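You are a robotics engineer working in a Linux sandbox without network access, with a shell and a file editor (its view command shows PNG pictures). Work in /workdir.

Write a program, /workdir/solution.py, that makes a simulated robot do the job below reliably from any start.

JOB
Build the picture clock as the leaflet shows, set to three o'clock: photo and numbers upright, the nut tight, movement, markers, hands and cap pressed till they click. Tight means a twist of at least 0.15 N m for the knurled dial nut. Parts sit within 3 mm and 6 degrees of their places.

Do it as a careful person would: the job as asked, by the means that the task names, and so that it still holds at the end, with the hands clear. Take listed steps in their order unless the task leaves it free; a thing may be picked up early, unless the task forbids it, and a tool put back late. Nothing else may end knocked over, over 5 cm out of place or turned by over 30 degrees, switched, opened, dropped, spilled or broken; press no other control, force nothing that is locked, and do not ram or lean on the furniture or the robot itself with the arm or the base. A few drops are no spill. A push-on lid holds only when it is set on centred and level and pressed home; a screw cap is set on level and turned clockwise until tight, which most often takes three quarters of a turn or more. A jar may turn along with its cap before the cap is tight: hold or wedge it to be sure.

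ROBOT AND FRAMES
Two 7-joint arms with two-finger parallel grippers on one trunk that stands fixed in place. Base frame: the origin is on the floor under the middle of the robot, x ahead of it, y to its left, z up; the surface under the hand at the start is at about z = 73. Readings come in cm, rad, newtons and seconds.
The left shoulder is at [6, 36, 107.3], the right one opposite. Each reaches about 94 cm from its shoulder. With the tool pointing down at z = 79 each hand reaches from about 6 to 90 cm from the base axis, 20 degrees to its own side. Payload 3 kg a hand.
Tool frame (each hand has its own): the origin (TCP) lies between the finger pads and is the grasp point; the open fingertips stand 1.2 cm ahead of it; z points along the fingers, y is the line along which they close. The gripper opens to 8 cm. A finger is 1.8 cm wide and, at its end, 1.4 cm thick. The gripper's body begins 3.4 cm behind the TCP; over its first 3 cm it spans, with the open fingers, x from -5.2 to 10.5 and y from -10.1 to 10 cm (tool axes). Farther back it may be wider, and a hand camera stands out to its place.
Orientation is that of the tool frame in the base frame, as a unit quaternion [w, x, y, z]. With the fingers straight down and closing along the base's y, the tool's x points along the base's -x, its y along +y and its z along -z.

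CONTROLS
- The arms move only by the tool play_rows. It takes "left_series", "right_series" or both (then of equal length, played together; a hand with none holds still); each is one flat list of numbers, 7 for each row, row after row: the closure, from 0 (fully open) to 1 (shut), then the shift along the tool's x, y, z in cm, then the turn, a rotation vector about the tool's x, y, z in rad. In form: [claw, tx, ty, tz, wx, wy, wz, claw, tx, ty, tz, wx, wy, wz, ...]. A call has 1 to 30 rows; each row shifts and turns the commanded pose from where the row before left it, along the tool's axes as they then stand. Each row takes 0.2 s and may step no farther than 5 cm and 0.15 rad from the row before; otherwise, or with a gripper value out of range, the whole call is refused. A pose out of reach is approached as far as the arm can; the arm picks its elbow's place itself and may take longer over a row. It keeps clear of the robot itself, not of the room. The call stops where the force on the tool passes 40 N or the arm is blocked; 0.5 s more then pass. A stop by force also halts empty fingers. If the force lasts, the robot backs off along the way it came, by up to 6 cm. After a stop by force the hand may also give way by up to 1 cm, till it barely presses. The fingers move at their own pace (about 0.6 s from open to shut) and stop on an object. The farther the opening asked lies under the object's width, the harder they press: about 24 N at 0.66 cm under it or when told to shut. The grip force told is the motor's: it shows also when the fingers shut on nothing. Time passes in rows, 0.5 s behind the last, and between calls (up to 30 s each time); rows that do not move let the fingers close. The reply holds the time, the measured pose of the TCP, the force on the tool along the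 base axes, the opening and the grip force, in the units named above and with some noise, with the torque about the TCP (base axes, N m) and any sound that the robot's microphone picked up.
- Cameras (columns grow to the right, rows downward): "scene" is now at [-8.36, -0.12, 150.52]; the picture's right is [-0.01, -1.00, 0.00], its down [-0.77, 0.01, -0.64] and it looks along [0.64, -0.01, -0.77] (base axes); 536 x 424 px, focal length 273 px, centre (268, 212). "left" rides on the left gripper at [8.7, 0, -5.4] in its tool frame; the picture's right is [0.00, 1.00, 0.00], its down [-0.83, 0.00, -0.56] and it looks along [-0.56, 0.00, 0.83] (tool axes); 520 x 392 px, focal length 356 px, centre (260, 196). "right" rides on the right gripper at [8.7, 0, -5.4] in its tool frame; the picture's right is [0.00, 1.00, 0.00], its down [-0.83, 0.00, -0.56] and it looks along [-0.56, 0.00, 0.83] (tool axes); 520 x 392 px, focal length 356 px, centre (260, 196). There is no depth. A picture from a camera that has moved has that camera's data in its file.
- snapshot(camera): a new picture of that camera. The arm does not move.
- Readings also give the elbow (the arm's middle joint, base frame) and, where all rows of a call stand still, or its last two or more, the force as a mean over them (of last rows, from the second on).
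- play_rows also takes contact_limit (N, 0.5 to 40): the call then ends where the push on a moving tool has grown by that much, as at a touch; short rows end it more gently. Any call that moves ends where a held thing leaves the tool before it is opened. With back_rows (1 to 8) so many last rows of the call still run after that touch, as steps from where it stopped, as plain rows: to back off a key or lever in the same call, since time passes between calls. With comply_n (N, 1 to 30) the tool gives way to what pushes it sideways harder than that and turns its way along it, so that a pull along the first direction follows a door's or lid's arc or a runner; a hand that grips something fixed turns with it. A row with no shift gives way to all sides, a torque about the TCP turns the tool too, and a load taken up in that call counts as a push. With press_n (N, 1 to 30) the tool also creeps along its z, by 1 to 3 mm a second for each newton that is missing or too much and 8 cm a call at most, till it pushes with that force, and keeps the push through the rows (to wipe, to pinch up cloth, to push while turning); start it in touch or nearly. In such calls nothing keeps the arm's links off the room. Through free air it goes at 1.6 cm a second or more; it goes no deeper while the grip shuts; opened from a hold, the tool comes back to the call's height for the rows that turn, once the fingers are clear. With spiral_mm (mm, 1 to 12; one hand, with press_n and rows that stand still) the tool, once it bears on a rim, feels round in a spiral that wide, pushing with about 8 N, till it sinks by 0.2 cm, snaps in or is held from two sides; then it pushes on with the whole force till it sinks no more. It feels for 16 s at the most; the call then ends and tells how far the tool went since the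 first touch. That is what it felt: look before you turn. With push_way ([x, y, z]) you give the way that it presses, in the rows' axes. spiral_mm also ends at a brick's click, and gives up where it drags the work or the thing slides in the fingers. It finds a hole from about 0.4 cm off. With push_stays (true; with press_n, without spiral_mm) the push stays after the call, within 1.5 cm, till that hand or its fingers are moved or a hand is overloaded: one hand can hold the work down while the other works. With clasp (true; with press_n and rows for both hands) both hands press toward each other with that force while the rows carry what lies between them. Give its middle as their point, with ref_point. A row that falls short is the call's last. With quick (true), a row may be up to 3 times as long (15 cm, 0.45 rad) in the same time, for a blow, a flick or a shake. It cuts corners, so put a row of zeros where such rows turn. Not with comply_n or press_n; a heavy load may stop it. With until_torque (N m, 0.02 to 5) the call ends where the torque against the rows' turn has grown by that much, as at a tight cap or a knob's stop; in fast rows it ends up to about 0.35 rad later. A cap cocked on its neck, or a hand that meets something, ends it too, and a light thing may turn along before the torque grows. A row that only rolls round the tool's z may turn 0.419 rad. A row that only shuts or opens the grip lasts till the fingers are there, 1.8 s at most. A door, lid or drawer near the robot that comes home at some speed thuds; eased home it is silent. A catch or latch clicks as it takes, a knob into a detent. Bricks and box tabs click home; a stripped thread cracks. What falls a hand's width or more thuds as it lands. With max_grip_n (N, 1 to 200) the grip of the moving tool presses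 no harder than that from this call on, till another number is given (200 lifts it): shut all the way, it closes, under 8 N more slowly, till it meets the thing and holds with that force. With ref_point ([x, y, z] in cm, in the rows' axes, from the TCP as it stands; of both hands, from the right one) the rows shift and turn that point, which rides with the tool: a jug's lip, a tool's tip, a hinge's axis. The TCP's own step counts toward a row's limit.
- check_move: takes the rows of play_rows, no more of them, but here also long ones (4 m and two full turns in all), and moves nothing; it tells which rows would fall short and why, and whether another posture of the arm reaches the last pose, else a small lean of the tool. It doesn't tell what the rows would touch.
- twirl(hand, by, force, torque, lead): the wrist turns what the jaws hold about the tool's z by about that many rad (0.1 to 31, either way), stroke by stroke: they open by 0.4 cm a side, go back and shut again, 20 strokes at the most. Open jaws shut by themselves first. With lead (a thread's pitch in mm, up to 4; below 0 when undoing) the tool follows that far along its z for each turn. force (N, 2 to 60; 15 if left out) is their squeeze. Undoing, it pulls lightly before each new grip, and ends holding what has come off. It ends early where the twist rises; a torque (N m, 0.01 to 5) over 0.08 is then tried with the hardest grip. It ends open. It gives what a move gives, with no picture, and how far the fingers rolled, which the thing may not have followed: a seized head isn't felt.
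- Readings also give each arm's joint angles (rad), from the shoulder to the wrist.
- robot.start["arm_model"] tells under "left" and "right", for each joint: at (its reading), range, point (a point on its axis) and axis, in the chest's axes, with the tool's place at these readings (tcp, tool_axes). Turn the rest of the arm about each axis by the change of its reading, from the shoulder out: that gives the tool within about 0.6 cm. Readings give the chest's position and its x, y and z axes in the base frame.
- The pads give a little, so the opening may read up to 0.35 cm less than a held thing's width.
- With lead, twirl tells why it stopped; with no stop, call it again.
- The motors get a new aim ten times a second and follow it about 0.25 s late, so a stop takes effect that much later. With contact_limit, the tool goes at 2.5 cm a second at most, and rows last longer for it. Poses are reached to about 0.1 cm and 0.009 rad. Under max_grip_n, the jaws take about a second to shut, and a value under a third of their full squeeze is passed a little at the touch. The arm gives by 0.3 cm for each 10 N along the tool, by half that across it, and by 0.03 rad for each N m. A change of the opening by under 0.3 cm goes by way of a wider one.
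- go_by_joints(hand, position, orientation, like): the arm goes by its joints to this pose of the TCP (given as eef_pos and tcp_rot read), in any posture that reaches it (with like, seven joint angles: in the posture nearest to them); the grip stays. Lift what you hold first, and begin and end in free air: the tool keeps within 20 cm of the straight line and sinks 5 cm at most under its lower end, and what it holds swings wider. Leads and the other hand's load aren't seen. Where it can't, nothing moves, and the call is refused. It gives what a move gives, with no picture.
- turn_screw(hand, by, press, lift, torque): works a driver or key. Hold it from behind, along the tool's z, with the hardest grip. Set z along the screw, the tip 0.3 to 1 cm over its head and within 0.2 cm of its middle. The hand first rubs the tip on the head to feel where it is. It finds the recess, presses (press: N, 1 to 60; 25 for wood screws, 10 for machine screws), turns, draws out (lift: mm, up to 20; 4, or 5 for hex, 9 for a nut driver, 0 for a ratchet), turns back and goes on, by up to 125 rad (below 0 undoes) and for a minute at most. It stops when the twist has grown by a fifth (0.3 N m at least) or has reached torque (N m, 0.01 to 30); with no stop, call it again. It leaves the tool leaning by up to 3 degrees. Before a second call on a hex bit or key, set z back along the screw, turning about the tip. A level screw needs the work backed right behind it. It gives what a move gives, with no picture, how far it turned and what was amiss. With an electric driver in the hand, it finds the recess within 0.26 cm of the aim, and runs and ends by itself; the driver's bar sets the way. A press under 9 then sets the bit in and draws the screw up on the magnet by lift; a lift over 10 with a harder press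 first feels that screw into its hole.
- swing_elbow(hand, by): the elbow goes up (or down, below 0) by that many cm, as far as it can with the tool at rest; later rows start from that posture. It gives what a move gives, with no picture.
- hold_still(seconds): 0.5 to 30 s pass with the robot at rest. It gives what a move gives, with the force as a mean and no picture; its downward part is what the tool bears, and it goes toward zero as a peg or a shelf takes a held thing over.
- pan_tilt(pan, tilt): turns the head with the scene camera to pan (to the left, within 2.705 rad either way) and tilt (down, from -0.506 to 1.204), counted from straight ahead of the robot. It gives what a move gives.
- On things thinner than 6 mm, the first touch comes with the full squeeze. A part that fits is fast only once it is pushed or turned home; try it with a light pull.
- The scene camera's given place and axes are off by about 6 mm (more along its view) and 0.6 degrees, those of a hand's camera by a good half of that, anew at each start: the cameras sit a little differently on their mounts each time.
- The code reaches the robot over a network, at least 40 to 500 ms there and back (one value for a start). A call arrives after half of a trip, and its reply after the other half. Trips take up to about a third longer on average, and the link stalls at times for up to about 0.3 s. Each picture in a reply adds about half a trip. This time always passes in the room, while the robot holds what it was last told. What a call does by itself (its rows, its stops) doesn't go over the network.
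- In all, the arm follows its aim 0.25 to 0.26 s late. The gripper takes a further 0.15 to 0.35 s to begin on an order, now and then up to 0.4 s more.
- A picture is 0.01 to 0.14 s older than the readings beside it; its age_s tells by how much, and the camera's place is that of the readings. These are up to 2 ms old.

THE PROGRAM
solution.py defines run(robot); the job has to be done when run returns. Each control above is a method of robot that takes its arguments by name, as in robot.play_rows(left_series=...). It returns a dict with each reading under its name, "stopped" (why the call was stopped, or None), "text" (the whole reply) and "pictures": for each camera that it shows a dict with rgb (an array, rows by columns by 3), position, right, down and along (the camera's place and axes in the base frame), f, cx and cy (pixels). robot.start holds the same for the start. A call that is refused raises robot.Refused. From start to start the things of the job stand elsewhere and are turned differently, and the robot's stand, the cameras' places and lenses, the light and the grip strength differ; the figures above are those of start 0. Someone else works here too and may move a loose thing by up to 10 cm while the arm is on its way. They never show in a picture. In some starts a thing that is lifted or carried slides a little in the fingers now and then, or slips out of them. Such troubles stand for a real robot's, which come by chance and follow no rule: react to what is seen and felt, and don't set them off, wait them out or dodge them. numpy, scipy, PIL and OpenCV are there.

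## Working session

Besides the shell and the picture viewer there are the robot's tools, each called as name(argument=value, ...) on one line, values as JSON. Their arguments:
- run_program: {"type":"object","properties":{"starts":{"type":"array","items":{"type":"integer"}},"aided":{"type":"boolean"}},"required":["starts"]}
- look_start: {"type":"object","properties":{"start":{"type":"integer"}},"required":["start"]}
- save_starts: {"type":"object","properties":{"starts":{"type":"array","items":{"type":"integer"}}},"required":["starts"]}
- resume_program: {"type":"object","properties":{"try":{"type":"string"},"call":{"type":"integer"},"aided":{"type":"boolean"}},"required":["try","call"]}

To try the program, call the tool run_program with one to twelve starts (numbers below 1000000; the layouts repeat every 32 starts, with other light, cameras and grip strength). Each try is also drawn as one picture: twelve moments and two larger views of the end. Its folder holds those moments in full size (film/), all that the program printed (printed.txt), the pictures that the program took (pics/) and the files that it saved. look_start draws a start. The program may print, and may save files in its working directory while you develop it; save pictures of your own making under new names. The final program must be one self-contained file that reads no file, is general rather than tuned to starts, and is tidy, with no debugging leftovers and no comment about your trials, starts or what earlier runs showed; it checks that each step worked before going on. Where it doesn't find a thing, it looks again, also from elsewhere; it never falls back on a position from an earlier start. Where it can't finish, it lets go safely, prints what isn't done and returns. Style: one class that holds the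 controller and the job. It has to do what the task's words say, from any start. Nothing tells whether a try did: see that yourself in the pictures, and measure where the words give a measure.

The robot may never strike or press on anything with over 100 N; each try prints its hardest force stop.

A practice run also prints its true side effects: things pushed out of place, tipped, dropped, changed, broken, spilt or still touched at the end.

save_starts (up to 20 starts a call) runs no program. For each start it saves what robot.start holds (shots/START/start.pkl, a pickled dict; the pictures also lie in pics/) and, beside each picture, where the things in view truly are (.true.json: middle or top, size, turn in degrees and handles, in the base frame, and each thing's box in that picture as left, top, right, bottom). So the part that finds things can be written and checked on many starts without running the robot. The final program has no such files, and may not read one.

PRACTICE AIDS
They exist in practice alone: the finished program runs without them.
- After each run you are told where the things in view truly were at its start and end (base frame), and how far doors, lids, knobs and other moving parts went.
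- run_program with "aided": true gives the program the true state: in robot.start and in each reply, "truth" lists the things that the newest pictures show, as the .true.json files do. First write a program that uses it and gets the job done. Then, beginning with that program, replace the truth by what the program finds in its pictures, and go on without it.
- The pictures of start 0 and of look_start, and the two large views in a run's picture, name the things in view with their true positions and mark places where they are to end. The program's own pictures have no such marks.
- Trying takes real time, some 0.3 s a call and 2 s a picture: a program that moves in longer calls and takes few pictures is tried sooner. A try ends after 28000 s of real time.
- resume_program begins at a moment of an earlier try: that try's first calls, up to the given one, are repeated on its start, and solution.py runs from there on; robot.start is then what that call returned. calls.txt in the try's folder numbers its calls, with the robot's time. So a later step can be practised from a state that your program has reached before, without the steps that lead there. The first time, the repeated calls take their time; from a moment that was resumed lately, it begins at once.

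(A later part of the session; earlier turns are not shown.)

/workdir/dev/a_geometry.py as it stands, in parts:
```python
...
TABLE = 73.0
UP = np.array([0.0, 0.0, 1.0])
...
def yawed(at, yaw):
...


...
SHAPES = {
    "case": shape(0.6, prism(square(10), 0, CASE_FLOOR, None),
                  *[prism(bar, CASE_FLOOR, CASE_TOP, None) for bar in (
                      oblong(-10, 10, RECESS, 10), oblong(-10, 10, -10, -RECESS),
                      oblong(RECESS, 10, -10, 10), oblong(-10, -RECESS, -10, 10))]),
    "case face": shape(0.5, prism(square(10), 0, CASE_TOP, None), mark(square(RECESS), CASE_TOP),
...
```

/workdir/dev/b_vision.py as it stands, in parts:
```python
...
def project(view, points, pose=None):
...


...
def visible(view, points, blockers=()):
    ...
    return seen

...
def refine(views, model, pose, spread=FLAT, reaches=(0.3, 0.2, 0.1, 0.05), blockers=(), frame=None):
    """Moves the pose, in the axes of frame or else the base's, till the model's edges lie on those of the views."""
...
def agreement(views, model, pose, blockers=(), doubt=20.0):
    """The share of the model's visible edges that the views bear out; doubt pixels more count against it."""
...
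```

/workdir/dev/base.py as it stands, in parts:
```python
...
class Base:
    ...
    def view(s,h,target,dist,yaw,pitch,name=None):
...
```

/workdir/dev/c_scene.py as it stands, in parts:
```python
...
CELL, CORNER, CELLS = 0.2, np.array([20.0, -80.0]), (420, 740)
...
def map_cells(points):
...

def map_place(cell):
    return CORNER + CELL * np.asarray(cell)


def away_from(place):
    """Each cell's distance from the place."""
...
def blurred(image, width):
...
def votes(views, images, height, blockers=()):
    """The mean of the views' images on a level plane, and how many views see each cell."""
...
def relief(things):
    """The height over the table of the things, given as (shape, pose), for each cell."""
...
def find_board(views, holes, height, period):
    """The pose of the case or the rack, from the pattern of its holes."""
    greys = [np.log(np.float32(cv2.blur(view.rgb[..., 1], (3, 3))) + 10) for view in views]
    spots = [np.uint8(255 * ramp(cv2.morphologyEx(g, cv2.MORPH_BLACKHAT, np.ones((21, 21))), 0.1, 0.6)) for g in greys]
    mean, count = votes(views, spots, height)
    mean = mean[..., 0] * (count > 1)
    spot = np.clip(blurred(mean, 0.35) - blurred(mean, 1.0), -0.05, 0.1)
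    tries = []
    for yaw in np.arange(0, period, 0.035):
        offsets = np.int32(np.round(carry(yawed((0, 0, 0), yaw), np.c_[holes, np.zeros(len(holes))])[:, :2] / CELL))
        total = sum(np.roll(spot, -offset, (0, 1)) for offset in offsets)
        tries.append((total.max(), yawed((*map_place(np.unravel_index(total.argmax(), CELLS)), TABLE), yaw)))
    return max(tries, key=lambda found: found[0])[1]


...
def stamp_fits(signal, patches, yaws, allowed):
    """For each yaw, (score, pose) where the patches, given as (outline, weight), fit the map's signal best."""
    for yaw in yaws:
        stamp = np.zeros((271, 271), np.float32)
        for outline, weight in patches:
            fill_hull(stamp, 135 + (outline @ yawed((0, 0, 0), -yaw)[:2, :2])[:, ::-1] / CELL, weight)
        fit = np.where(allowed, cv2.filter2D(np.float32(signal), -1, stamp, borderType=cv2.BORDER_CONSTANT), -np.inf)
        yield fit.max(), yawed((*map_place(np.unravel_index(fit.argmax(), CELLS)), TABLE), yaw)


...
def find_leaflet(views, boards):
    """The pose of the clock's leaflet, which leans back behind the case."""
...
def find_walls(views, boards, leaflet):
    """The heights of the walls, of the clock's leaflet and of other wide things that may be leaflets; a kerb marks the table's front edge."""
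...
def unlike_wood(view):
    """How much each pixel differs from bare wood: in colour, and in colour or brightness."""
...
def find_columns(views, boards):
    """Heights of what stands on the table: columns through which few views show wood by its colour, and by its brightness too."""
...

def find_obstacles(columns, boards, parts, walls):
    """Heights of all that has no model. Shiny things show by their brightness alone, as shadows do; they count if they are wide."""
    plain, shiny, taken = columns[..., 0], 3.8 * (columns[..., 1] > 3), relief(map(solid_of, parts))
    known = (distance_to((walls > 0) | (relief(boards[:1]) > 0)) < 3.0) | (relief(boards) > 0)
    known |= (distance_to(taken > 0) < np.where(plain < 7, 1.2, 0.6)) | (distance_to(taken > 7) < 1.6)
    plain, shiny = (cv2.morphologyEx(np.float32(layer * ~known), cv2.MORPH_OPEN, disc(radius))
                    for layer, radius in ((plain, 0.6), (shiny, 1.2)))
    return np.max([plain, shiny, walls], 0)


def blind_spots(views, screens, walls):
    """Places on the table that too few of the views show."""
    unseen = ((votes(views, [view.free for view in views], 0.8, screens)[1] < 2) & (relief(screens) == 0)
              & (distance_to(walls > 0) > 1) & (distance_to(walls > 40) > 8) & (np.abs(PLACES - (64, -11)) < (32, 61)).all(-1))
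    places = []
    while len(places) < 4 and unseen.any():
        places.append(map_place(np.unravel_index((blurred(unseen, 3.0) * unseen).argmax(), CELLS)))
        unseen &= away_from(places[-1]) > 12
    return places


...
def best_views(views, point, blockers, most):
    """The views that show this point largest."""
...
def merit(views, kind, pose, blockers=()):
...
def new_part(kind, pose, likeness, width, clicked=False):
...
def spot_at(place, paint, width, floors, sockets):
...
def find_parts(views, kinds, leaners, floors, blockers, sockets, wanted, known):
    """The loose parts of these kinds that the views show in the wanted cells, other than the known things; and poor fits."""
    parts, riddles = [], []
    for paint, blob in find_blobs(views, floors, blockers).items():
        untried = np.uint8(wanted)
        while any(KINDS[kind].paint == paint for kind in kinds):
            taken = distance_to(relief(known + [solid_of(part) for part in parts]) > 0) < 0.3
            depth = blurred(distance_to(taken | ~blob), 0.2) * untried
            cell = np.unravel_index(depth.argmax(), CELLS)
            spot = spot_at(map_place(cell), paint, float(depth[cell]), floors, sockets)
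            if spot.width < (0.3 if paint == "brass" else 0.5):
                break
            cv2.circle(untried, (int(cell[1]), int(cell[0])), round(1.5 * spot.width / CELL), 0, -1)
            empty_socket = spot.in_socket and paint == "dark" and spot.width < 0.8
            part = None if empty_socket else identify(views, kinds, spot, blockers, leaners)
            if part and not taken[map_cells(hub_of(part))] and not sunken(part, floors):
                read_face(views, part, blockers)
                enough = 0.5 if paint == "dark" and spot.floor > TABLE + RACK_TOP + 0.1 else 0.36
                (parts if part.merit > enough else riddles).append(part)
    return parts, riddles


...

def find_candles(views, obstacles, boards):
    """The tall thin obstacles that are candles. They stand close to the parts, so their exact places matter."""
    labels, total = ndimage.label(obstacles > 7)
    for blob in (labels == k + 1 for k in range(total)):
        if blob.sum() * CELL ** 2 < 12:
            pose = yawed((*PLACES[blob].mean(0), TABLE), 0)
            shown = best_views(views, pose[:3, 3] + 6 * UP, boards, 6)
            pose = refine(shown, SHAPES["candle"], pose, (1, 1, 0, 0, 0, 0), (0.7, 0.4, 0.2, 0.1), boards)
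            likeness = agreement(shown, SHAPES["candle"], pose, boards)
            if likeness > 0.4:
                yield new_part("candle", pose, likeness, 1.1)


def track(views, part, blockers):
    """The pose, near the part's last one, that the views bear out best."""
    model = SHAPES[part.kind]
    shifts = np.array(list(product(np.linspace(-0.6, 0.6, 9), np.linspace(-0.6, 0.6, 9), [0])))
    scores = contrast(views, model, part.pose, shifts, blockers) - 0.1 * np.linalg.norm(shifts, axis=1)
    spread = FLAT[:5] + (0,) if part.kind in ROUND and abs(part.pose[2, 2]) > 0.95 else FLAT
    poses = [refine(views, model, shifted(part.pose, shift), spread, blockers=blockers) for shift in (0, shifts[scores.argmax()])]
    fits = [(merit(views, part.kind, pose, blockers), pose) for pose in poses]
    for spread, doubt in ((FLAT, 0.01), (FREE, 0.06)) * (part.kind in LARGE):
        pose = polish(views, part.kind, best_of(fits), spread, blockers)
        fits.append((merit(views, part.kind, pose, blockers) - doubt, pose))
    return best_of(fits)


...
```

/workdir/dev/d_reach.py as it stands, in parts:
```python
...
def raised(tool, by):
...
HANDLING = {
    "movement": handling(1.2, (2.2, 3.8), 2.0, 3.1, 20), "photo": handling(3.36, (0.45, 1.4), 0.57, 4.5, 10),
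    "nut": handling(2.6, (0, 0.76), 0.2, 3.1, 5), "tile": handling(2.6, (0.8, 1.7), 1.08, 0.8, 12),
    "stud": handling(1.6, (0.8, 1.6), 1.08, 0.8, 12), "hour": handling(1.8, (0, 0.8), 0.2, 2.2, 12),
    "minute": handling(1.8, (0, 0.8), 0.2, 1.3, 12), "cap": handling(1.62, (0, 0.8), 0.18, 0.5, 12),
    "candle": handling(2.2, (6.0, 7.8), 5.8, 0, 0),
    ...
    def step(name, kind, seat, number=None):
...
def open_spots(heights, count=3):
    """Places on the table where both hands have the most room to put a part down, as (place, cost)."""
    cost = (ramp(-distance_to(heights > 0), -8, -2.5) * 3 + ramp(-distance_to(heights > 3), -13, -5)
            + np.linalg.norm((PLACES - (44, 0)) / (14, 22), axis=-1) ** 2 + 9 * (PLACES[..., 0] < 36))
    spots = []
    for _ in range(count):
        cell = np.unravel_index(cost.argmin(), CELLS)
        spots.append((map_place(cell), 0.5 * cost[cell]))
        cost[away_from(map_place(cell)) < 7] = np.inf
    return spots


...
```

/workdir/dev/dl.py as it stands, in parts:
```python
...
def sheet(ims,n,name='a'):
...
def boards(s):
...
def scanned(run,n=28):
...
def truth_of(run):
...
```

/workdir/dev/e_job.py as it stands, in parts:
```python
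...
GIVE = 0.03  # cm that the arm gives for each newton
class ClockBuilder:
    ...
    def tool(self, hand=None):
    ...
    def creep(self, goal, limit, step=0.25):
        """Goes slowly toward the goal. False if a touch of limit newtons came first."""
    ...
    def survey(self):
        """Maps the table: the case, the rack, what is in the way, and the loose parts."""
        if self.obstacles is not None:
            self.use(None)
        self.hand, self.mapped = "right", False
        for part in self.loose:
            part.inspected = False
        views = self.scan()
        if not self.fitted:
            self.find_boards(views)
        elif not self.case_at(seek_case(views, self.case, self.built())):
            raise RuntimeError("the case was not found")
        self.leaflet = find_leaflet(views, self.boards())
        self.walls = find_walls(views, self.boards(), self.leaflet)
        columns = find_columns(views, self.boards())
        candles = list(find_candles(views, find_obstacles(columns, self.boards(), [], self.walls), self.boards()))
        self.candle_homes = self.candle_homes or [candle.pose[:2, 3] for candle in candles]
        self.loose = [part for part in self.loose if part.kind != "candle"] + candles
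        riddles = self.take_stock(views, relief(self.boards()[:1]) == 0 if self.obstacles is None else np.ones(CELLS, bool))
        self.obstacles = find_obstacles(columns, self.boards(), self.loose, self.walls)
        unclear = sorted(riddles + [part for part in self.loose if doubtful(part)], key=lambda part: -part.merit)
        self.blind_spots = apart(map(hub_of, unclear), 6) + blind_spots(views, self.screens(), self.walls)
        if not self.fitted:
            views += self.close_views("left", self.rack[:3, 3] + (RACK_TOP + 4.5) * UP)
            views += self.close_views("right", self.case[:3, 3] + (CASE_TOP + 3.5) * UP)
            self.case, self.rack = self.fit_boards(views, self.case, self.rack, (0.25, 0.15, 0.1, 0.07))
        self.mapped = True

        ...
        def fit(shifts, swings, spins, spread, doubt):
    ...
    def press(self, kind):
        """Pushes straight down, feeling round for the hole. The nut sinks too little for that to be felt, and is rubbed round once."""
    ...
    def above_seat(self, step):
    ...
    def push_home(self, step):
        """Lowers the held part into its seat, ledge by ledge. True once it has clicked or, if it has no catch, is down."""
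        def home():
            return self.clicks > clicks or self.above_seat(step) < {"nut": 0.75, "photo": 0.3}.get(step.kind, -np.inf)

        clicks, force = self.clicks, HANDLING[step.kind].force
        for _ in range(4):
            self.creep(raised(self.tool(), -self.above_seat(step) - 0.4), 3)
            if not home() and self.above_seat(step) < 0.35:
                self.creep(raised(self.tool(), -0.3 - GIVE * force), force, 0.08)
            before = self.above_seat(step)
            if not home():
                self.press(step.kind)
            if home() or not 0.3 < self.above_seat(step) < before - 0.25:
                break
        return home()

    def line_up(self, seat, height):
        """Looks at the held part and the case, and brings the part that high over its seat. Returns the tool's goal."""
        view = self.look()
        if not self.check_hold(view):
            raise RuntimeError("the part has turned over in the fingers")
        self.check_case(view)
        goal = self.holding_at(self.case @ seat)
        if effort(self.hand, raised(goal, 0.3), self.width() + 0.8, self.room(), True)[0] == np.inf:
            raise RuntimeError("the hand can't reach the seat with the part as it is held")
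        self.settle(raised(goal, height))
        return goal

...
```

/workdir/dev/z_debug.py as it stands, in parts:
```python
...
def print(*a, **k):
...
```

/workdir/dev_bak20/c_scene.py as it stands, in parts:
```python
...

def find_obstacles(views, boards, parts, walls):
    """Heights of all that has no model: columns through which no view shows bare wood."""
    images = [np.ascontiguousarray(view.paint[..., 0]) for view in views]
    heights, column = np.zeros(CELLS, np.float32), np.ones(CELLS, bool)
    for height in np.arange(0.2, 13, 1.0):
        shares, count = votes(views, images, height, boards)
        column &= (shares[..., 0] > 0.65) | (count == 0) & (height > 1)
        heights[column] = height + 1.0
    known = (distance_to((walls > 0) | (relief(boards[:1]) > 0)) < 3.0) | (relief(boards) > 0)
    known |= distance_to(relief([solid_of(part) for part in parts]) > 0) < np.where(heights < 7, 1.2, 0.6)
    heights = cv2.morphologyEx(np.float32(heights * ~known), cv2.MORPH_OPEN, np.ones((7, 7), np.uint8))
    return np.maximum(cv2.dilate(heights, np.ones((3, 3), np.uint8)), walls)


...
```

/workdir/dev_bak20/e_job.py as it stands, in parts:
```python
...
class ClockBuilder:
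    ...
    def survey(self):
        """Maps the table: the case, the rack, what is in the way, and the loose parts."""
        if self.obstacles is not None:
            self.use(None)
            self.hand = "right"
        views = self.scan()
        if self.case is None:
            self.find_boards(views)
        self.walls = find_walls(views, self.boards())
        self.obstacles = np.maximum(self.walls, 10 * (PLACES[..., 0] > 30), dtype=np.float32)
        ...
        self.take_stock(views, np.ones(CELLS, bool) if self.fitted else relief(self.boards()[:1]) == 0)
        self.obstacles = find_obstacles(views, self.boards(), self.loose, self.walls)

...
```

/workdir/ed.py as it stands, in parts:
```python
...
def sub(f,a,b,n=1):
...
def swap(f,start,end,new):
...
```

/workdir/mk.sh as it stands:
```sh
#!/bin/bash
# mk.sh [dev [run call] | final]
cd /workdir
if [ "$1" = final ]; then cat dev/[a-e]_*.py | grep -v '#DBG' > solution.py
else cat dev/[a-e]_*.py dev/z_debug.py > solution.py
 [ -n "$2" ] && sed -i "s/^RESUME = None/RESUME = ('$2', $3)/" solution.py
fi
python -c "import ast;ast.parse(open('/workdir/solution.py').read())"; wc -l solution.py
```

run_program(starts=[300,303,153,149,206,167], aided=true)

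```text
start 300: the program ran to its end; ended at 31 s after 42 calls; force stops 0; side effects: none; picture: runs/041_start300/film.png
truly, at the start (base frame, cm): square clock case middle [68.4, -15.7, 74.8], turned -90.0 degrees; lake photo dial middle [57.2, -35.2, 73.7], turned -23.0 degrees; clock movement middle [59.5, -48.5, 76.1], turned 129.0 degrees; knurled dial nut middle [75.1, -30.4, 73.4], turned -69.0 degrees; number twelve tile middle [43.9, 10.0, 73.8], turned -117.0 degrees; number three tile middle [46.7, -7.6, 73.8], turned -97.0 degrees; number six tile middle [46.6, -16.1, 73.8], turned -86.0 degrees; number nine tile middle [60.4, 10.2, 74.7], turned -90.0 degrees; round hour stud middle [77.2, 13.3, 73.8], turned 161.0 degrees; round hour stud middle [78.3, 7.2, 73.8], turned -66.0 degrees; round hour stud middle [77.2, -2.6, 73.8], turned 91.0 degrees; round hour stud middle [71.1, 23.2, 73.8], turned 177.0 degrees; round hour stud middle [61.8, 21.9, 73.8], turned 123.0 degrees; round hour stud middle [51.2, -9.2, 73.8], turned 95.0 degrees; round hour stud middle [81.2, -0.2, 73.8], turned -70.0 degrees; short hour hand middle [48.2, -23.3, 73.4], turned -26.0 degrees
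truly, at the end (base frame, cm): square clock case middle [68.4, -15.7, 74.8], turned -90.0 degrees; lake photo dial middle [57.2, -35.2, 73.7], turned -23.0 degrees; clock movement middle [59.5, -48.5, 76.1], turned 129.0 degrees; number twelve tile middle [43.9, 10.0, 73.8], turned -117.0 degrees; number three tile middle [46.7, -7.6, 73.8], turned -97.0 degrees; number six tile middle [46.6, -16.1, 73.8], turned -86.0 degrees; number nine tile middle [60.4, 10.2, 74.7], turned -90.0 degrees; round hour stud middle [61.8, 21.9, 73.8], turned 123.0 degrees; round hour stud middle [50.0, 8.2, 73.8], turned 108.0 degrees; round hour stud middle [51.2, -9.2, 73.8], turned 95.0 degrees; short hour hand middle [48.2, -23.3, 73.4], turned -26.0 degrees; finial foot middle [57.0, 40.5, 73.9], turned -90.0 degrees; drip pan middle [57.0, 49.5, 73.5], turned -90.0 degrees; round foot middle [57.0, 32.5, 73.9], turned -90.0 degrees; ball bead middle [66.0, 40.5, 74.4], turned -90.0 degrees; candle cup middle [57.0, 24.5, 74.7], turned -90.0 degrees

start 303: the program ran to its end; ended at 38 s after 42 calls; force stops 0; side effects: none; picture: runs/041_start303/film.png
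truly, at the start (base frame, cm): square clock case middle [70.3, -22.0, 74.8], turned -89.0 degrees; lake photo dial middle [66.6, -43.8, 73.7], turned -166.0 degrees; clock movement middle [73.6, -59.7, 76.1], turned -87.0 degrees; knurled dial nut middle [77.2, -47.9, 73.4], turned -115.0 degrees; number twelve tile middle [53.8, 6.0, 73.8], turned -44.0 degrees; number six tile middle [77.7, -3.6, 73.8], turned -12.0 degrees; number nine tile middle [48.1, 3.0, 73.8], turned 118.0 degrees; round hour stud middle [53.3, -13.8, 73.8], turned -51.0 degrees; round hour stud middle [53.3, -19.1, 73.8], turned -163.0 degrees; short hour hand middle [53.4, -33.0, 73.4], turned -128.0 degrees; long minute hand middle [83.6, -53.2, 73.4], turned -147.0 degrees; domed center cap middle [54.7, -52.0, 73.6], turned 37.0 degrees; drip pan middle [57.0, 44.5, 73.5], turned -90.0 degrees; finial foot middle [57.0, 35.5, 73.9], turned -90.0 degrees; three-rod base middle [70.0, 56.5, 82.0], turned -90.0 degrees; ball bead middle [66.0, 35.5, 74.4], turned -90.0 degrees
truly, at the end (base frame, cm): square clock case middle [70.3, -22.0, 74.8], turned -89.0 degrees; lake photo dial middle [66.6, -43.8, 73.7], turned -166.0 degrees; clock movement middle [73.6, -59.7, 76.1], turned -87.0 degrees; number twelve tile middle [53.8, 6.0, 73.8], turned -44.0 degrees; number three tile middle [75.9, 12.4, 73.8], turned -30.0 degrees; number nine tile middle [48.1, 3.0, 73.8], turned 118.0 degrees; round hour stud middle [53.3, -13.8, 73.8], turned -51.0 degrees; round hour stud middle [53.3, -19.1, 73.8], turned -163.0 degrees; round hour stud middle [45.0, -2.9, 73.8], turned 137.0 degrees; round hour stud middle [46.6, -9.4, 73.8], turned 107.0 degrees; round hour stud middle [53.1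, -8.7, 73.8], turned 54.0 degrees; drip pan middle [57.0, 44.5, 73.5], turned -90.0 degrees; finial foot middle [57.0, 35.5, 73.9], turned -90.0 degrees; round foot middle [57.0, 27.5, 73.9], turned -90.0 degrees; candle cup middle [57.0, 19.5, 74.7], turned -90.0 degrees; marker rack middle [66.0, 2.5, 73.8], turned -90.0 degrees

start 153: the program ran to its end; ended at 33 s after 42 calls; force stops 0; side effects: none; picture: runs/041_start153/film.png
truly, at the start (base frame, cm): square clock case middle [70.1, -17.3, 74.8], turned -90.0 degrees; lake photo dial middle [50.9, -29.3, 73.7], turned -87.0 degrees; clock movement middle [49.8, -49.6, 76.1], turned -120.0 degrees; knurled dial nut middle [59.3, -40.5, 73.4], turned -130.0 degrees; number twelve tile middle [50.0, -9.5, 73.8], turned -87.0 degrees; number three tile middle [43.7, -6.4, 73.8], turned 143.0 degrees; number six tile middle [86.7, 15.0, 73.8], turned -122.0 degrees; number nine tile middle [79.5, 9.0, 73.8], turned 129.0 degrees; round hour stud middle [77.8, 4.2, 73.8], turned 9.0 degrees; round hour stud middle [77.9, -3.3, 73.8], turned -63.0 degrees; round hour stud middle [71.8, -3.9, 73.8], turned 99.0 degrees; round hour stud middle [81.9, 1.1, 73.8], turned -57.0 degrees; round hour stud middle [55.1, -9.0, 73.8], turned 49.0 degrees; short hour hand middle [77.2, -46.3, 73.4], turned -24.0 degrees; long minute hand middle [72.1, -59.6, 73.4], turned -112.0 degrees; domed center cap middle [63.1, -46.7, 73.6], turned 120.0 degrees
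truly, at the end (base frame, cm): square clock case middle [70.1, -17.3, 74.8], turned -90.0 degrees; lake photo dial middle [50.9, -29.3, 73.7], turned -87.0 degrees; clock movement middle [49.8, -49.6, 76.1], turned -120.0 degrees; number twelve tile middle [50.0, -9.5, 73.8], turned -87.0 degrees; number three tile middle [43.7, -6.4, 73.8], turned 143.0 degrees; round hour stud middle [46.9, 14.5, 73.8], turned 37.0 degrees; round hour stud middle [71.8, -3.9, 73.8], turned 99.0 degrees; round hour stud middle [48.6, -0.7, 73.8], turned -65.0 degrees; round hour stud middle [39.3, 3.2, 73.8], turned -98.0 degrees; round hour stud middle [55.1, -9.0, 73.8], turned 49.0 degrees; finial foot middle [57.0, 40.5, 73.9], turned -90.0 degrees; drip pan middle [57.0, 49.5, 73.5], turned -90.0 degrees; round foot middle [57.0, 32.5, 73.9], turned -90.0 degrees; ball bead middle [66.0, 40.5, 74.4], turned -90.0 degrees; candle cup middle [57.0, 24.5, 74.7], turned -90.0 degrees; marker rack middle [66.0, 7.5, 73.8], turned -90.0 degrees

start 149: the program ran to its end; ended at 42 s after 42 calls; force stops 0; side effects: none; picture: runs/041_start149/film.png
truly, at the start (base frame, cm): square clock case middle [74.6, -14.6, 74.8], turned -92.0 degrees; lake photo dial middle [79.7, -54.4, 73.7], turned -25.0 degrees; clock movement middle [67.6, -37.5, 76.1], turned 88.0 degrees; knurled dial nut middle [81.8, -36.0, 73.4], turned -95.0 degrees; number twelve tile middle [69.8, 0.0, 73.8], turned -107.0 degrees; number three tile middle [88.4, 16.1, 73.8], turned -77.0 degrees; number six tile middle [76.4, -0.4, 73.8], turned 82.0 degrees; number nine tile middle [57.4, -0.5, 73.8], turned -60.0 degrees; round hour stud middle [82.6, 16.0, 73.8],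 turned -22.0 degrees; round hour stud middle [82.8, -0.7, 73.8], turned -178.0 degrees; round hour stud middle [88.2, 5.4, 73.8], turned -4.0 degrees; round hour stud middle [58.0, -14.5, 73.8], turned 71.0 degrees; round hour stud middle [65.1, -30.8, 73.8], turned 85.0 degrees; short hour hand middle [78.2, -30.0, 73.4], turned -170.0 degrees; long minute hand middle [54.7, -40.0, 73.4], turned 163.0 degrees; domed center cap middle [85.4, -30.6, 73.6], turned -16.0 degrees
truly, at the end (base frame, cm): square clock case middle [74.6, -14.6, 74.8], turned -92.0 degrees; lake photo dial middle [79.7, -54.4, 73.7], turned -25.0 degrees; clock movement middle [67.6, -37.5, 76.1], turned 88.0 degrees; number twelve tile middle [69.8, 0.0, 73.8], turned -107.0 degrees; number nine tile middle [57.4, -0.5, 73.8], turned -60.0 degrees; round hour stud middle [50.6, 18.4, 73.8], turned -79.0 degrees; round hour stud middle [46.5, 3.1, 73.8], turned -15.0 degrees; round hour stud middle [58.0, -14.5, 73.8], turned 71.0 degrees; round hour stud middle [57.0, 26.6, 73.8], turned 56.0 degrees; finial foot middle [62.0, 45.5, 73.9], turned -90.0 degrees; round foot middle [62.0, 37.5, 73.9], turned -90.0 degrees; drip pan middle [62.0, 54.5, 73.5], turned -90.0 degrees; candle cup middle [62.0, 29.5, 74.7], turned -90.0 degrees; ball bead middle [71.0, 45.5, 74.4], turned -90.0 degrees; drip pan middle [71.0, 37.5, 73.5], turned -90.0 degrees; short candle middle [71.0, 29.5, 77.4], turned -90.0 degrees

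start 206: the program ran to its end; ended at 36 s after 42 calls; force stops 0; side effects: none; picture: runs/041_start206/film.png
truly, at the start (base frame, cm): square clock case middle [64.4, -10.1, 74.8], turned -90.0 degrees; lake photo dial middle [61.0, -49.6, 73.7], turned 84.0 degrees; clock movement middle [73.9, -54.3, 76.1], turned -174.0 degrees; knurled dial nut middle [44.8, -38.2, 73.4], turned 55.0 degrees; number twelve tile middle [41.3, -6.5, 73.8], turned -81.0 degrees; number three tile middle [78.2, 17.1, 73.8], turned -174.0 degrees; number six tile middle [44.2, -15.2, 73.8], turned 76.0 degrees; number nine tile middle [80.1, 23.2, 73.8], turned 94.0 degrees; round hour stud middle [66.8, 28.0, 73.7], turned -135.0 degrees; round hour stud middle [49.8, -9.4, 73.8], turned 33.0 degrees; round hour stud middle [73.6, 25.9, 73.8], turned 169.0 degrees; round hour stud middle [72.7, 12.5, 73.8], turned -17.0 degrees; short hour hand middle [92.8, -37.5, 73.4], turned -120.0 degrees; long minute hand middle [83.6, -39.5, 73.4], turned -131.0 degrees; domed center cap middle [66.9, -32.3, 73.6], turned 147.0 degrees; marker rack middle [61.0, 12.5, 73.8], turned -90.0 degrees
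truly, at the end (base frame, cm): square clock case middle [64.4, -10.1, 74.8], turned -90.0 degrees; lake photo dial middle [61.0, -49.6, 73.7], turned 84.0 degrees; clock movement middle [73.9, -54.3, 76.1], turned -174.0 degrees; knurled dial nut middle [44.8, -38.2, 73.4], turned 55.0 degrees; number twelve tile middle [41.3, -6.5, 73.8], turned -81.0 degrees; number six tile middle [44.2, -15.2, 73.8], turned 76.0 degrees; number nine tile middle [80.1, 23.2, 73.8], turned 94.0 degrees; round hour stud middle [66.8, 28.0, 73.7], turned -135.0 degrees; round hour stud middle [43.6, -22.4, 73.8], turned -43.0 degrees; round hour stud middle [49.8, -9.4, 73.8], turned 33.0 degrees; round hour stud middle [73.6, 25.9, 73.8], turned 169.0 degrees; round hour stud middle [45.4, 7.8, 73.8], turned -88.0 degrees; round hour stud middle [44.5, 4.3, 73.8], turned 162.0 degrees; round hour stud middle [35.6, 16.2, 73.8], turned -160.0 degrees; round hour stud middle [72.7, 12.5, 73.8], turned -17.0 degrees; finial foot middle [52.0, 45.5, 73.9], turned -90.0 degrees

start 167: the program ran to its end; ended at 45 s after 42 calls; force stops 0; side effects: none; picture: runs/041_start167/film.png
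truly, at the start (base frame, cm): square clock case middle [70.3, -15.8, 74.8], turned -92.0 degrees; lake photo dial middle [41.8, -37.1, 73.7], turned 89.0 degrees; clock movement middle [69.2, -51.4, 76.1], turned -135.0 degrees; knurled dial nut middle [50.7, -26.5, 73.4], turned -66.0 degrees; number twelve tile middle [50.0, 14.0, 73.8], turned -10.0 degrees; number three tile middle [77.9, 23.7, 73.8], turned -111.0 degrees; number six tile middle [65.2, -1.7, 73.8], turned -54.0 degrees; number nine tile middle [51.5, -10.4, 73.8], turned 54.0 degrees; round hour stud middle [84.2, 16.3, 73.8], turned -23.0 degrees; round hour stud middle [78.6, 18.5, 73.8], turned -129.0 degrees; round hour stud middle [76.2, 17.3, 73.8], turned -89.0 degrees; round hour stud middle [64.4, 25.5, 73.8], turned -89.0 degrees; round hour stud middle [78.0, 12.9, 73.8], turned -116.0 degrees; short hour hand middle [79.2, -55.0, 73.4], turned 128.0 degrees; long minute hand middle [71.3, -39.5, 73.4], turned 130.0 degrees; domed center cap middle [80.0, -36.0, 73.6], turned -67.0 degrees
truly, at the end (base frame, cm): square clock case middle [70.3, -15.8, 74.8], turned -92.0 degrees; lake photo dial middle [41.8, -37.1, 73.7], turned 89.0 degrees; clock movement middle [69.2, -51.4, 76.1], turned -135.0 degrees; number twelve tile middle [50.0, 14.0, 73.8], turned -10.0 degrees; number six tile middle [65.2, -1.7, 73.8], turned -54.0 degrees; number nine tile middle [51.5, -10.4, 73.8], turned 54.0 degrees; round hour stud middle [44.7, -9.0, 73.8], turned 11.0 degrees; round hour stud middle [47.2, 4.5, 73.8], turned -23.0 degrees; round hour stud middle [47.9, -15.9, 73.8], turned 146.0 degrees; round hour stud middle [64.4, 25.5, 73.8], turned -89.0 degrees; finial foot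 middle [57.0, 45.5, 73.9], turned -90.0 degrees; round foot middle [57.0, 37.5, 73.9], turned -90.0 degrees; drip pan middle [57.0, 54.5, 73.5], turned -90.0 degrees; candle cup middle [57.0, 29.5, 74.7], turned -90.0 degrees; ball bead middle [66.0, 45.5, 74.4], turned -90.0 degrees; short candle middle [66.0, 29.5, 77.4], turned -90.0 degrees
```

```bash
cd /workdir; ./mk.sh final; cat > dev/q70.py <<'E'
exec(open('/workdir/dev/dl.py').read())
V,b=scanned('041_start300')
b.leaflet=find_leaflet(V,b.boards()); b.walls=find_walls(V,b.boards(),b.leaflet); columns=find_columns(V,b.boards())
images=[unlike_wood(v) for v in V]
for at in ((75,24.5),(66,24.5)):
    c=map_cells(at); print(at,[tuple(np.round(votes(V,images,h,b.boards())[0][c],2).tolist()) for h in (0.2,1.2,2.2,4.2,6.2,7.2)], votes(V,images,3,b.boards())[1][c])
    print(columns[c[0]-6:c[0]+7:2,c[1]-6:c[1]+7:2,0])
ims=[]
for v,im in zip(V,images):
    p=project(v,np.array([75,24.5,77.])); 
    if visible(v,np.array([[75,24.5,77.]])).all(): ims+= [cv2.resize(cv2.getRectSubPix(x,(100,100),tuple(map(float,p))),None,fx=1.5,fy=1.5) for x in (v.rgb[...,::-1].copy(),np.dstack([im[...,0],im[...,0],im[...,1]]))]
sheet(ims,8)
E
timeout 200 python dev/q70.py
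```

```text
2022 solution.py
(75, 24.5) [(0.5400000214576721, 0.8999999761581421), (0.6000000238418579, 0.7799999713897705), (0.5400000214576721, 0.6800000071525574), (0.7300000190734863, 0.7699999809265137), (0.8100000023841858, 0.8999999761581421), (1.0, 1.0)] 7
[[0.  0.  0.  0.  0.  0.  0. ]
 [0.  0.  0.  9.2 0.  0.  0. ]
 [0.  0.  9.2 9.2 9.2 0.  0. ]
 [0.  0.  9.2 9.2 9.2 9.2 0. ]
 [0.  0.  0.  9.2 9.2 8.2 0. ]
 [0.  8.2 8.2 9.2 8.2 8.2 0. ]
 [0.  8.2 8.2 8.2 8.2 0.  0. ]]
(66, 24.5) [(0.4399999976158142, 0.5199999809265137), (0.46000000834465027, 0.5899999737739563), (0.5699999928474426, 0.6600000262260437), (0.6700000166893005, 0.6800000071525574), (0.8399999737739563, 0.8399999737739563), (1.0, 1.0)] 12
[[0.  0.  0.  0.  0.  0.  0. ]
 [0.  0.  0.  0.  0.  0.  0. ]
 [0.  0.  0.  9.2 9.2 0.  0. ]
 [0.  0.  0.  9.2 9.2 8.2 0. ]
 [0.  0.  9.2 9.2 9.2 8.2 0. ]
 [0.  0.  9.2 9.2 8.2 0.  0. ]
 [0.  0.  8.2 0.  0.  0.  0. ]]
```

View /workdir/v/a.png

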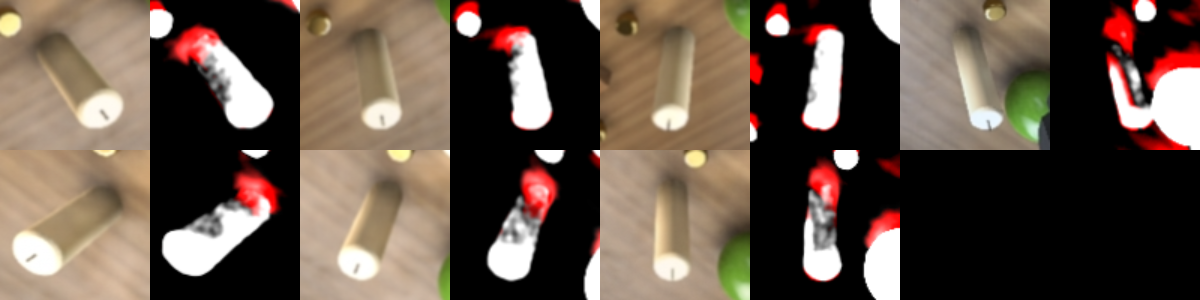

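```bash
cd /workdir; cat > /tmp/e.py <<'E'
from ed import *
swap('c','def find_candles(','def track(','''def find_candles(views, boards, walls):
    """The candles, which stand close to the parts. They show by their upper halves; the lower ones take on the wood's colour."""
    layers = [votes(views, [view.paint for view in views], height, boards) for height in (5, 6, 7, 8)]
    upper = np.mean([shares[..., 0] * (count > 1) for shares, count in layers], 0)
    slim = (blurred(upper, 0.5) - blurred(upper, 2.0)) * (walls == 0)
    for _ in range(8):
        pose = yawed((*peak(slim), TABLE), 0)
        slim[away_from(pose[:2, 3]) < 3.5] = 0
        shown = best_views(views, pose[:3, 3] + 6 * UP, boards, 6)
        pose = refine(shown, SHAPES["candle"], pose, (1, 1, 0, 0, 0, 0), (0.7, 0.4, 0.2, 0.1), boards)
        likeness = agreement(shown, SHAPES["candle"], pose, boards)
        print('   ', pose[:2,3], round(likeness,2), round(merit(shown,'candle',pose,boards),2), len(shown), round(float(slim.max()),2))  #TMP
        if likeness > 0.4:
            yield new_part("candle", pose, likeness, 1.1)


''')
sub('c','''def map_place(cell):
    return CORNER + CELL * np.asarray(cell)
''','''def peak(values):
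    """The place of the map's highest value."""
    return CORNER + CELL * np.array(np.unravel_index(values.argmax(), CELLS))
''')
sub('c','map_place(np.unravel_index(total.argmax(), CELLS))','peak(total)')
sub('c','map_place(np.unravel_index(fit.argmax(), CELLS))','peak(fit)')
sub('c','map_place(np.unravel_index((blurred(unseen, 3.0) * unseen).argmax(), CELLS))','peak(blurred(unseen, 3.0) * unseen)')
sub('c','''            cell = np.unravel_index(depth.argmax(), CELLS)
            spot = spot_at(map_place(cell), paint, float(depth[cell]), floors, sockets)''','''            spot = spot_at(peak(depth), paint, float(depth.max()), floors, sockets)''')
sub('c','''            cv2.circle(untried, (int(cell[1]), int(cell[0])), round(1.5 * spot.width / CELL), 0, -1)
''','''            untried = untried & (away_from(spot.place) > 1.5 * spot.width)
''')
sub('c','untried = np.uint8(wanted)','untried = wanted')
sub('d','''        cell = np.unravel_index(cost.argmin(), CELLS)
        spots.append((map_place(cell), 0.5 * cost[cell]))
        cost[away_from(map_place(cell)) < 7] = np.inf''','''        spots.append((peak(-cost), 0.5 * cost.min()))
        cost[away_from(peak(-cost)) < 7] = np.inf''')
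sub('e','''        columns = find_columns(views, self.boards())
        candles = list(find_candles(views, find_obstacles(columns, self.boards(), [], self.walls), self.boards()))''','''        candles = list(find_candles(views, self.boards(), self.walls))''')
sub('e','find_obstacles(columns, self.boards(), self.loose, self.walls)','find_obstacles(views, self.boards(), self.loose, self.walls)')
sub('c','def find_obstacles(columns, boards','def find_obstacles(views, boards')
sub('c','''    plain, shiny, taken = columns[..., 0], 3.8 * (columns[..., 1] > 3), relief(map(solid_of, parts))
''','''    columns, taken = find_columns(views, boards), relief(map(solid_of, parts))
    plain, shiny = columns[..., 0], 3.8 * (columns[..., 1] > 3)
''')
E
python /tmp/e.py; grep -n "map_place" dev/[a-e]_*.py; cat > dev/q70.py <<'E'
exec(open('/workdir/dev/dl.py').read())
for run in sys.argv[1:]:
    V,b=scanned(run); print(run,[t['centre'][:2] for t in truth_of(run) if 'short candle' in t['name']])
    b.leaflet=find_leaflet(V,b.boards()); b.walls=find_walls(V,b.boards(),b.leaflet); list(find_candles(V,b.boards(),b.walls))
E
(timeout 250 python dev/q70.py 041_start{300,303,153} > /tmp/o1 2>&1 &); timeout 250 python dev/q70.py 041_start{149,206,167}; sleep 3; cat /tmp/o1
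```

```text
Traceback (most recent call last):
  File "/workdir/dev/q70.py", line 3, in <module>
    V,b=scanned(run); print(run,[t['centre'][:2] for t in truth_of(run) if 'short candle' in t['name']])
                                                          ~~~~~~~~^^^^^
  File "<string>", line 100, in truth_of
IndexError: list index out of rangeTraceback (most recent call last):
  File "/workdir/dev/q70.py", line 3, in <module>
    V,b=scanned(run); print(run,[t['centre'][:2] for t in truth_of(run) if 'short candle' in t['name']])
                                                          ~~~~~~~~^^^^^
  File "<string>", line 100, in truth_of
IndexError: list index out of range
```

```bash
cd /workdir; sed -i "s/print(run,\[t.*/print(run)/" dev/q70.py; (timeout 250 python dev/q70.py 041_start{300,303,153} > /tmp/o1 2>&1 &); timeout 250 python dev/q70.py 041_start{149,206,167}; sleep 5; cat /tmp/o1
```

```text
041_start149
    [71.001 29.489] 0.49 0.7 6 0.57
    [79.97  29.477] 0.56 0.73 6 0.47
    [60.925 59.831] 0.19 0.22 2 0.43
    [ 81.543 -67.769] 0.07 0.04 3 0.38
    [74.684 62.832] 0.13 0.11 2 0.36
    [ 67.713 -72.378] 0.07 0.03 3 0.36
    [78.95  44.849] 0.13 0.16 5 0.34
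    [61.663 29.733] 0.21 0.27 6 0.33
041_start206
    [70.011 29.495] 0.58 0.75 6 0.56
    [61.026 29.486] 0.61 0.74 6 0.47
    [69.345 44.601] 0.15 0.22 5 0.46
    [48.02  43.835] 0.14 0.17 2 0.46
    [98.495 42.842] 0.09 0.05 2 0.38
    [97.875 32.953] 0.07 0.03 2 0.38
    [ 69.321 -72.321] 0.06 0.04 2 0.37
    [48.857 50.601] 0.13 0.11 2 0.37
041_start167
    [66.042 29.505] 0.64 0.79 6 0.56
    [75.006 29.481] 0.56 0.75 6 0.53
    [100.994  41.422] 0.09 0.04 2 0.47
    [101.89   31.641] 0.09 0.05 2 0.46
    [74.053 44.825] 0.16 0.2 4 0.45
    [100.879  21.67 ] 0.1 0.06 2 0.4
    [57.88  57.312] 0.18 0.18 2 0.37
    [102.243  11.662] 0.13 0.06 3 0.36
041_start300
    [75.095 24.443] 0.45 0.6 6 0.51
    [66.073 24.493] 0.42 0.6 6 0.46
    [65.607 66.697] 0.14 0.14 2 0.4
    [ 51.395 -72.289] 0.07 0.04 2 0.4
    [74.147 40.12 ] 0.12 0.16 6 0.37
    [65.411 62.583] 0.13 0.1 2 0.35
    [52.293 47.125] 0.08 0.08 3 0.35
    [55.703 55.492] 0.15 0.14 2 0.34
041_start303
    [66.024 19.507] 0.64 0.8 6 0.53
    [75.008 19.496] 0.61 0.78 6 0.49
    [100.861  11.766] 0.08 0.03 2 0.48
    [101.811  21.832] 0.07 0.05 2 0.48
    [100.845  32.515] 0.08 0.06 2 0.44
    [102.063   0.146] 0.25 0.1 3 0.39
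    [74.335 35.346] 0.16 0.2 6 0.36
    [ 70.595 -53.879] 0.22 0.14 4 0.36
041_start153
    [65.997 24.557] 0.59 0.78 6 0.59
    [74.956 24.549] 0.49 0.73 6 0.44
    [73.908 40.109] 0.15 0.18 6 0.44
    [65.696 66.483] 0.17 0.21 2 0.41
    [65.44  61.511] 0.15 0.12 3 0.4
    [ 52.141 -73.39 ] 0.05 0.03 2 0.37
    [56.965 55.262] 0.17 0.13 3 0.35
    [65.365 58.015] 0.14 0.12 3 0.35
```

```bash
cd /workdir; sed -i '/#TMP/d' dev/c_scene.py; cat > /tmp/e.py <<'E'
from ed import *
sub('c','''        likeness = agreement(shown, SHAPES["candle"], pose, boards)
        if likeness > 0.4:''','''        likeness = merit(shown, "candle", pose, boards)
        if likeness > 0.45:''')
swap('e','''        clicks, force = self.clicks, HANDLING[step.kind].force''','''    def line_up(''','''        def shove():
            if not home() and self.above_seat(step) < 0.35:
                self.creep(raised(self.tool(), -0.3 - 2.5 * GIVE * force), force, 0.08)

        clicks, force = self.clicks, HANDLING[step.kind].force
        for _ in range(4):
            self.creep(raised(self.tool(), -self.above_seat(step) - 0.4), 3)
            shove()
            before = self.above_seat(step)
            if not home():
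                self.press(step.kind)
            shove()
            if home() or not 0.3 < self.above_seat(step) < before - 0.25:
                break
        return home()

''')
E
python /tmp/e.py; cat ed.py; awk 'length($0)>120 && !/#DBG/ {print substr(FILENAME,5,1) FNR ":" $0}' dev/[a-e]_*.py; grep -n "key=lambda [a-z]*: [a-z]*\[0\]" dev/[a-e]_*.py | cut -c1-60
```

```text
import sys
def sub(f,a,b,n=1):
    p='/workdir/dev/'+[x for x in ('a_geometry.py','b_vision.py','c_scene.py','d_reach.py','e_job.py','z_debug.py') if x[0]==f][0]; s=open(p).read()
    assert s.count(a)>=1,('missing',a[:60]); assert n==0 or s.count(a)==n,('count',s.count(a),a[:60])
    open(p,'w').write(s.replace(a,b))
def swap(f,start,end,new):
    p='/workdir/dev/'+[x for x in ('a_geometry.py','b_vision.py','c_scene.py','d_reach.py','e_job.py','z_debug.py') if x[0]==f][0]; s=open(p).read()
    assert s.count(start)==1,('start',s.count(start),start); a=s.index(start); b=s.index(end,a+len(start)) if end else len(s)
    open(p,'w').write(s[:a]+new+s[b:])
a180:                      prism(ring(0.4, count=12), 4.0, 4.9, None), prism(ring(0.2, count=12), 4.9, 6.3, None), probe=0.45),
a235:    3: [[(-0.32, 0.52), (0, 0.72), (0.3, 0.55), (0.26, 0.26), (-0.05, 0.15), (0.28, 0.04), (0.34, -0.22), (0, -0.44), (-0.34, -0.24)]],
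b56:               dx=dx, dy=dy, centre=np.array([picture["cx"], picture["cy"]]) - 0.5, paint=paint_map(smooth, camera.wood))
c94:    x = np.concatenate([np.r_[camera.fault[:3, 3], turn_between(np.eye(4), camera.fault)] for camera in cameras.values()]
c167:    """The heights of the walls, of the clock's leaflet and of other wide things that may be leaflets; a kerb marks the table's front edge."""
c176:    return np.max([leaning(behind * (np.abs(along) < 21.1)), find_side_wall(views, boards), np.float32(45 * (PLACES[..., 0] > 101.5)), kerb,
c200:    """Heights of what stands on the table: columns through which few views show wood by its colour, and by its brightness too."""
c213:    """Heights of all that has no model. Shiny things show by their brightness alone, as shadows do; they count if they are wide."""
c226:              & (distance_to(walls > 0) > 1) & (distance_to(walls > 40) > 8) & (np.abs(PLACES - (64, -11)) < (32, 61)).all(-1))
c312:    return Bag(kind=kind, pose=pose, merit=likeness, width=width, clicked=clicked, number=None, inspected=False, layings=0)
c328:    """The part that explains a blob best, or None. If none does well, the kinds named as leaners may be propped on something."""
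c352:    """The loose parts of these kinds that the views show in the wanted cells, other than the known things; and poor fits."""
c382:    """The candles, which stand close to the parts. They show by their upper halves; the lower ones take on the wood's colour."""
c402:    poses = [refine(views, model, shifted(part.pose, shift), spread, blockers=blockers) for shift in (0, shifts[scores.argmax()])]
c437:        score, number, turn = max((cv2.matchTemplate(numeral(number), face, cv2.TM_CCOEFF_NORMED).max() - 0.7, number, turn)
c440:        score, number, turn = max((np.log(face[:10].mean() / face[-10:].mean()) - 0.15, 0, turn) for turn, face in enumerate(faces))
d19:BODY = np.vstack([lattice((-2.1, 2.1), (-10.2, 10.2), (-4.6, -3.4), 1.3), lattice((-2.2, 2.2), (-10.2, 10.2), (-13, -6), 2.3),
d20:                  lattice((-5.2, -2), (-1.6, 1.6), (-8.5, -4.5), 1.3), lattice((3, 10.5), (-1.5, 1.5), (-8.3, -5.3), 1.4),
d36:    """For each tool pose: the wrist's place and bend, the arm's spare reach, the yaw, and the last joint's turn off its middle."""
d68:    cost[(slack < 0.7 - 0.7 * lenient) | (slack > 46 + 3 * lenient) | (twist > 2.55 + 0.25 * lenient) | (across > 24 + lenient)] = np.inf
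d106:        return [drawn_in(start, 0, height), drawn_in(start, first, height), drawn_in(end, last, height), drawn_in(end, 0, height)]
d140:UPRIGHTING = [(0, 0), (0.15, 1.5), (0.55, 3.5), (0.95, 4), (1.3, 4.5), (QUARTER, 5), (1.75, 5.5), (1.85, 6.5), (1.95, 8)]  # (tilt when put down, cost)
d148:    return [step("movement", "movement", (0, 0, 0.5)), step("photo", "photo", (0, 0, 2.3), 0), step("nut", "nut", (0, 0, 3.7)),
d151:            step("hour hand", "hour", (0, 0, 4.6)), step("minute hand", "minute", (0, 0, 5.5)), step("cap", "cap", (0, 0, 6.3))]
d180:            found.append((slid, 4 * max(0, 0.55 - length) + 0.8 * abs(x[pinched].mean()) + 2 * max(0, z[pinched].mean() - 0.9)))
d194:    frame = part.pose if by_its_top else yawed((0, 0, floor), np.arctan2(axis[1], axis[0]) if tilted else heading(part.pose))
d204:        cost = (2.5 if by_its_top or manner.rough else 0.5) * abs(pitch) + 6 * abs((frame @ tool)[2, 1]) + 2 * (limit - limits[0])
d252:    """A way to go about a part: the fingers' opening, whether the hand may come very near other things, and the kind of hold."""
d263:        ways += [manner_of(opening, lenient, True, aside) for lenient in (False, True) for opening in (4.5, 6, 8) for aside in (1, -1)]
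d283:    for (tilt, cost), axis in product(tilts, (closing, -closing) if now > 3 else [unit(np.cross(part.pose[:3, 2], UP))]):
d286:            turned = raised(turned, TABLE - min(lowest(SHAPES[part.kind].corners, turned), lowest(FINGER, turned @ hold) - 0.12))
d292:                    yield shifted(pose, np.r_[place - pose[:2, 3], 0]), cost + crowding + astray + (10 if tilt < 0.2 else 1) * fall
d297:    costs = effort(hand, [end @ hold for hold, end, _ in options], release, room, lenient) + [cost for _, _, cost in options]
d298:    return [Bag(hand=hand, hold=options[k][0], end=options[k][1], cost=costs[k]) for k in np.argsort(costs)[:12] if costs[k] < np.inf]
e80:            if np.abs(goal - self.tool())[:3, 3].max() > 0.04 or np.linalg.norm(turn_between(self.tool(), goal)) > 0.005:
e125:        if not self.note(self.robot.go_by_joints(hand=self.hand, position=goal[:3, 3].tolist(), orientation=orientation.tolist(),
e158:        return self.boards() + [(SHAPES["leaflet"], self.leaflet)] + [solid_of(part) for part in self.loose if part.kind == "candle"]
e216:            goals = {"left": tool_pose((0, 0, 0), yaw, pitch), "right": tool_pose((0, 0, 0), yaw or min(0, y / 64), pitch)}
e217:            ways = {hand: sweep(hand, self.tool(hand), [shifted(goal, (x, y + 42 * (hand == "left"), 105) - (goal @ MOUNT)[:3, 3])], 4.5)
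e249:        for k in dict.fromkeys(part[0] for part in (usable, usable[len(usable) // 3:], usable[2 * len(usable) // 3:], usable[-1:]) if part):
e272:        riddles = self.take_stock(views, relief(self.boards()[:1]) == 0 if self.obstacles is None else np.ones(CELLS, bool))
e283:        """Brings the list of loose parts up to date for the wanted cells. Returns the fits that were too poor for it."""
e287:            if shown and wanted[map_cells(hub_of(part))] and (doubtful(part) or merit(shown, part.kind, part.pose, screens) < 0.3):
e289:        known = self.built()[2 * (len(self.fitted) > 1):] + [(SHAPES["hanger"], self.case)] + [solid_of(part) for part in self.loose]
e290:        parts, riddles = find_parts(views, self.kinds_left(), leaners, relief(self.boards()), screens, self.sockets(), wanted, known)
e318:        """Measures how the part sits in the fingers, where it may have slid, swung or spun. True if that could be seen."""
e326:            fits = [refine([view], model, pose, spread, (0.3,) * (len(spins) > 1) + (0.15, 0.1, 0.05), frame=pinch) for pose in starts]
e331:                fit(around, [0], [0], (0.15, 0.08, 0.2, 0.06, 0.06, 0.12), 0.08), fit(around, (-0.3, 0.3), [0], free, 0.15)]
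e351:            return (part.number != step.number) + 0.5 * (not upright(part)) + doubtful(part) - 0.2 * part.layings - part.merit
e353:        return sorted((part for part in self.loose if part.kind == step.kind and part.number in (step.number, None)), key=doubt)
e358:        return [part for part in self.loose if part.kind in self.kinds_left() and (taken & (relief([solid_of(part)]) > 0)).any()]
e378:                    moves += [Bag(final=final, **vars(move), **vars(manner)) for move in cheapest_moves(hand, options, release, room)]
e385:            options = [(hold, end, cost + more) for hold, cost in pickups(part, hand, room, manner, self.failures) for end, more in ends]
e460:        """Puts the part's kind, way of lying and number right by close views. It counts as inspected if only the number is new."""
e517:        self.held = Bag(part=part, pose=shifted(pose, (0, -carry(pose, np.mean(how.band) * UP)[1], 0)), sure=not move.rough, tries=0)
e534:            self.play([tool] * 4 + path(self.hand, tool, shifted(tool, way), 0.4), press_n=4, push_way=(-tool[2, :3]).tolist())
e571:        """Pushes straight down, feeling round for the hole. The nut sinks too little for that to be felt, and is rubbed round once."""
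e583:        """Lowers the held part into its seat, ledge by ledge. True once it has clicked or, if it has no catch, is down."""
e671:        blockers = self.boards()[:1] + [(SHAPES[other.kind], self.case @ other.seat) for other in self.fitted if other is not step]
e680:        return pose is not None and abs(turn_between(self.case @ step.seat, pose)[2]) < (0.06 if step.kind in BLADES else 0.1)
e697:            self.loose.append(new_part(step.kind, seat @ yawed((0, 0, 0), turn_between(seat, pose)[2]), 1.0, 0.9, clicked=True))
e744:            options = [(hold, end, cost) for end, cost in layings(part, hold, spots, heading(part.pose), not self.held.sure)]
e769:        self.persist(lambda: views.extend(self.look_at(self.case[:3, 3] + 4 * UP, views, 24)), lambda: len(views) > 2, 3)
e772:        print(f"Not seen in its seat at the end: {', '.join(amiss)}." if amiss else "The clock is built and set to three o'clock.")
e781:            left = [step.name for step in self.steps if not step.done] or ["the last look" if self.steps else "the whole clock"]
dev/a_geometry.py:79:    return max(scored, key=lambda pair:
dev/c_scene.py:88:    return max(tries, key=lambda found: fo
dev/c_scene.py:163:    return max(fits, key=lambda fit: fit[
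dev/c_scene.py:304:        return max(((agreement(views, mod
dev/e_job.py:327:            return max(((agreement([view], 
dev/e_job.py:340:        score, pose = max(fits, key=lambda 
dev/e_job.py:675:        score, pose = max(((agreement(views
```

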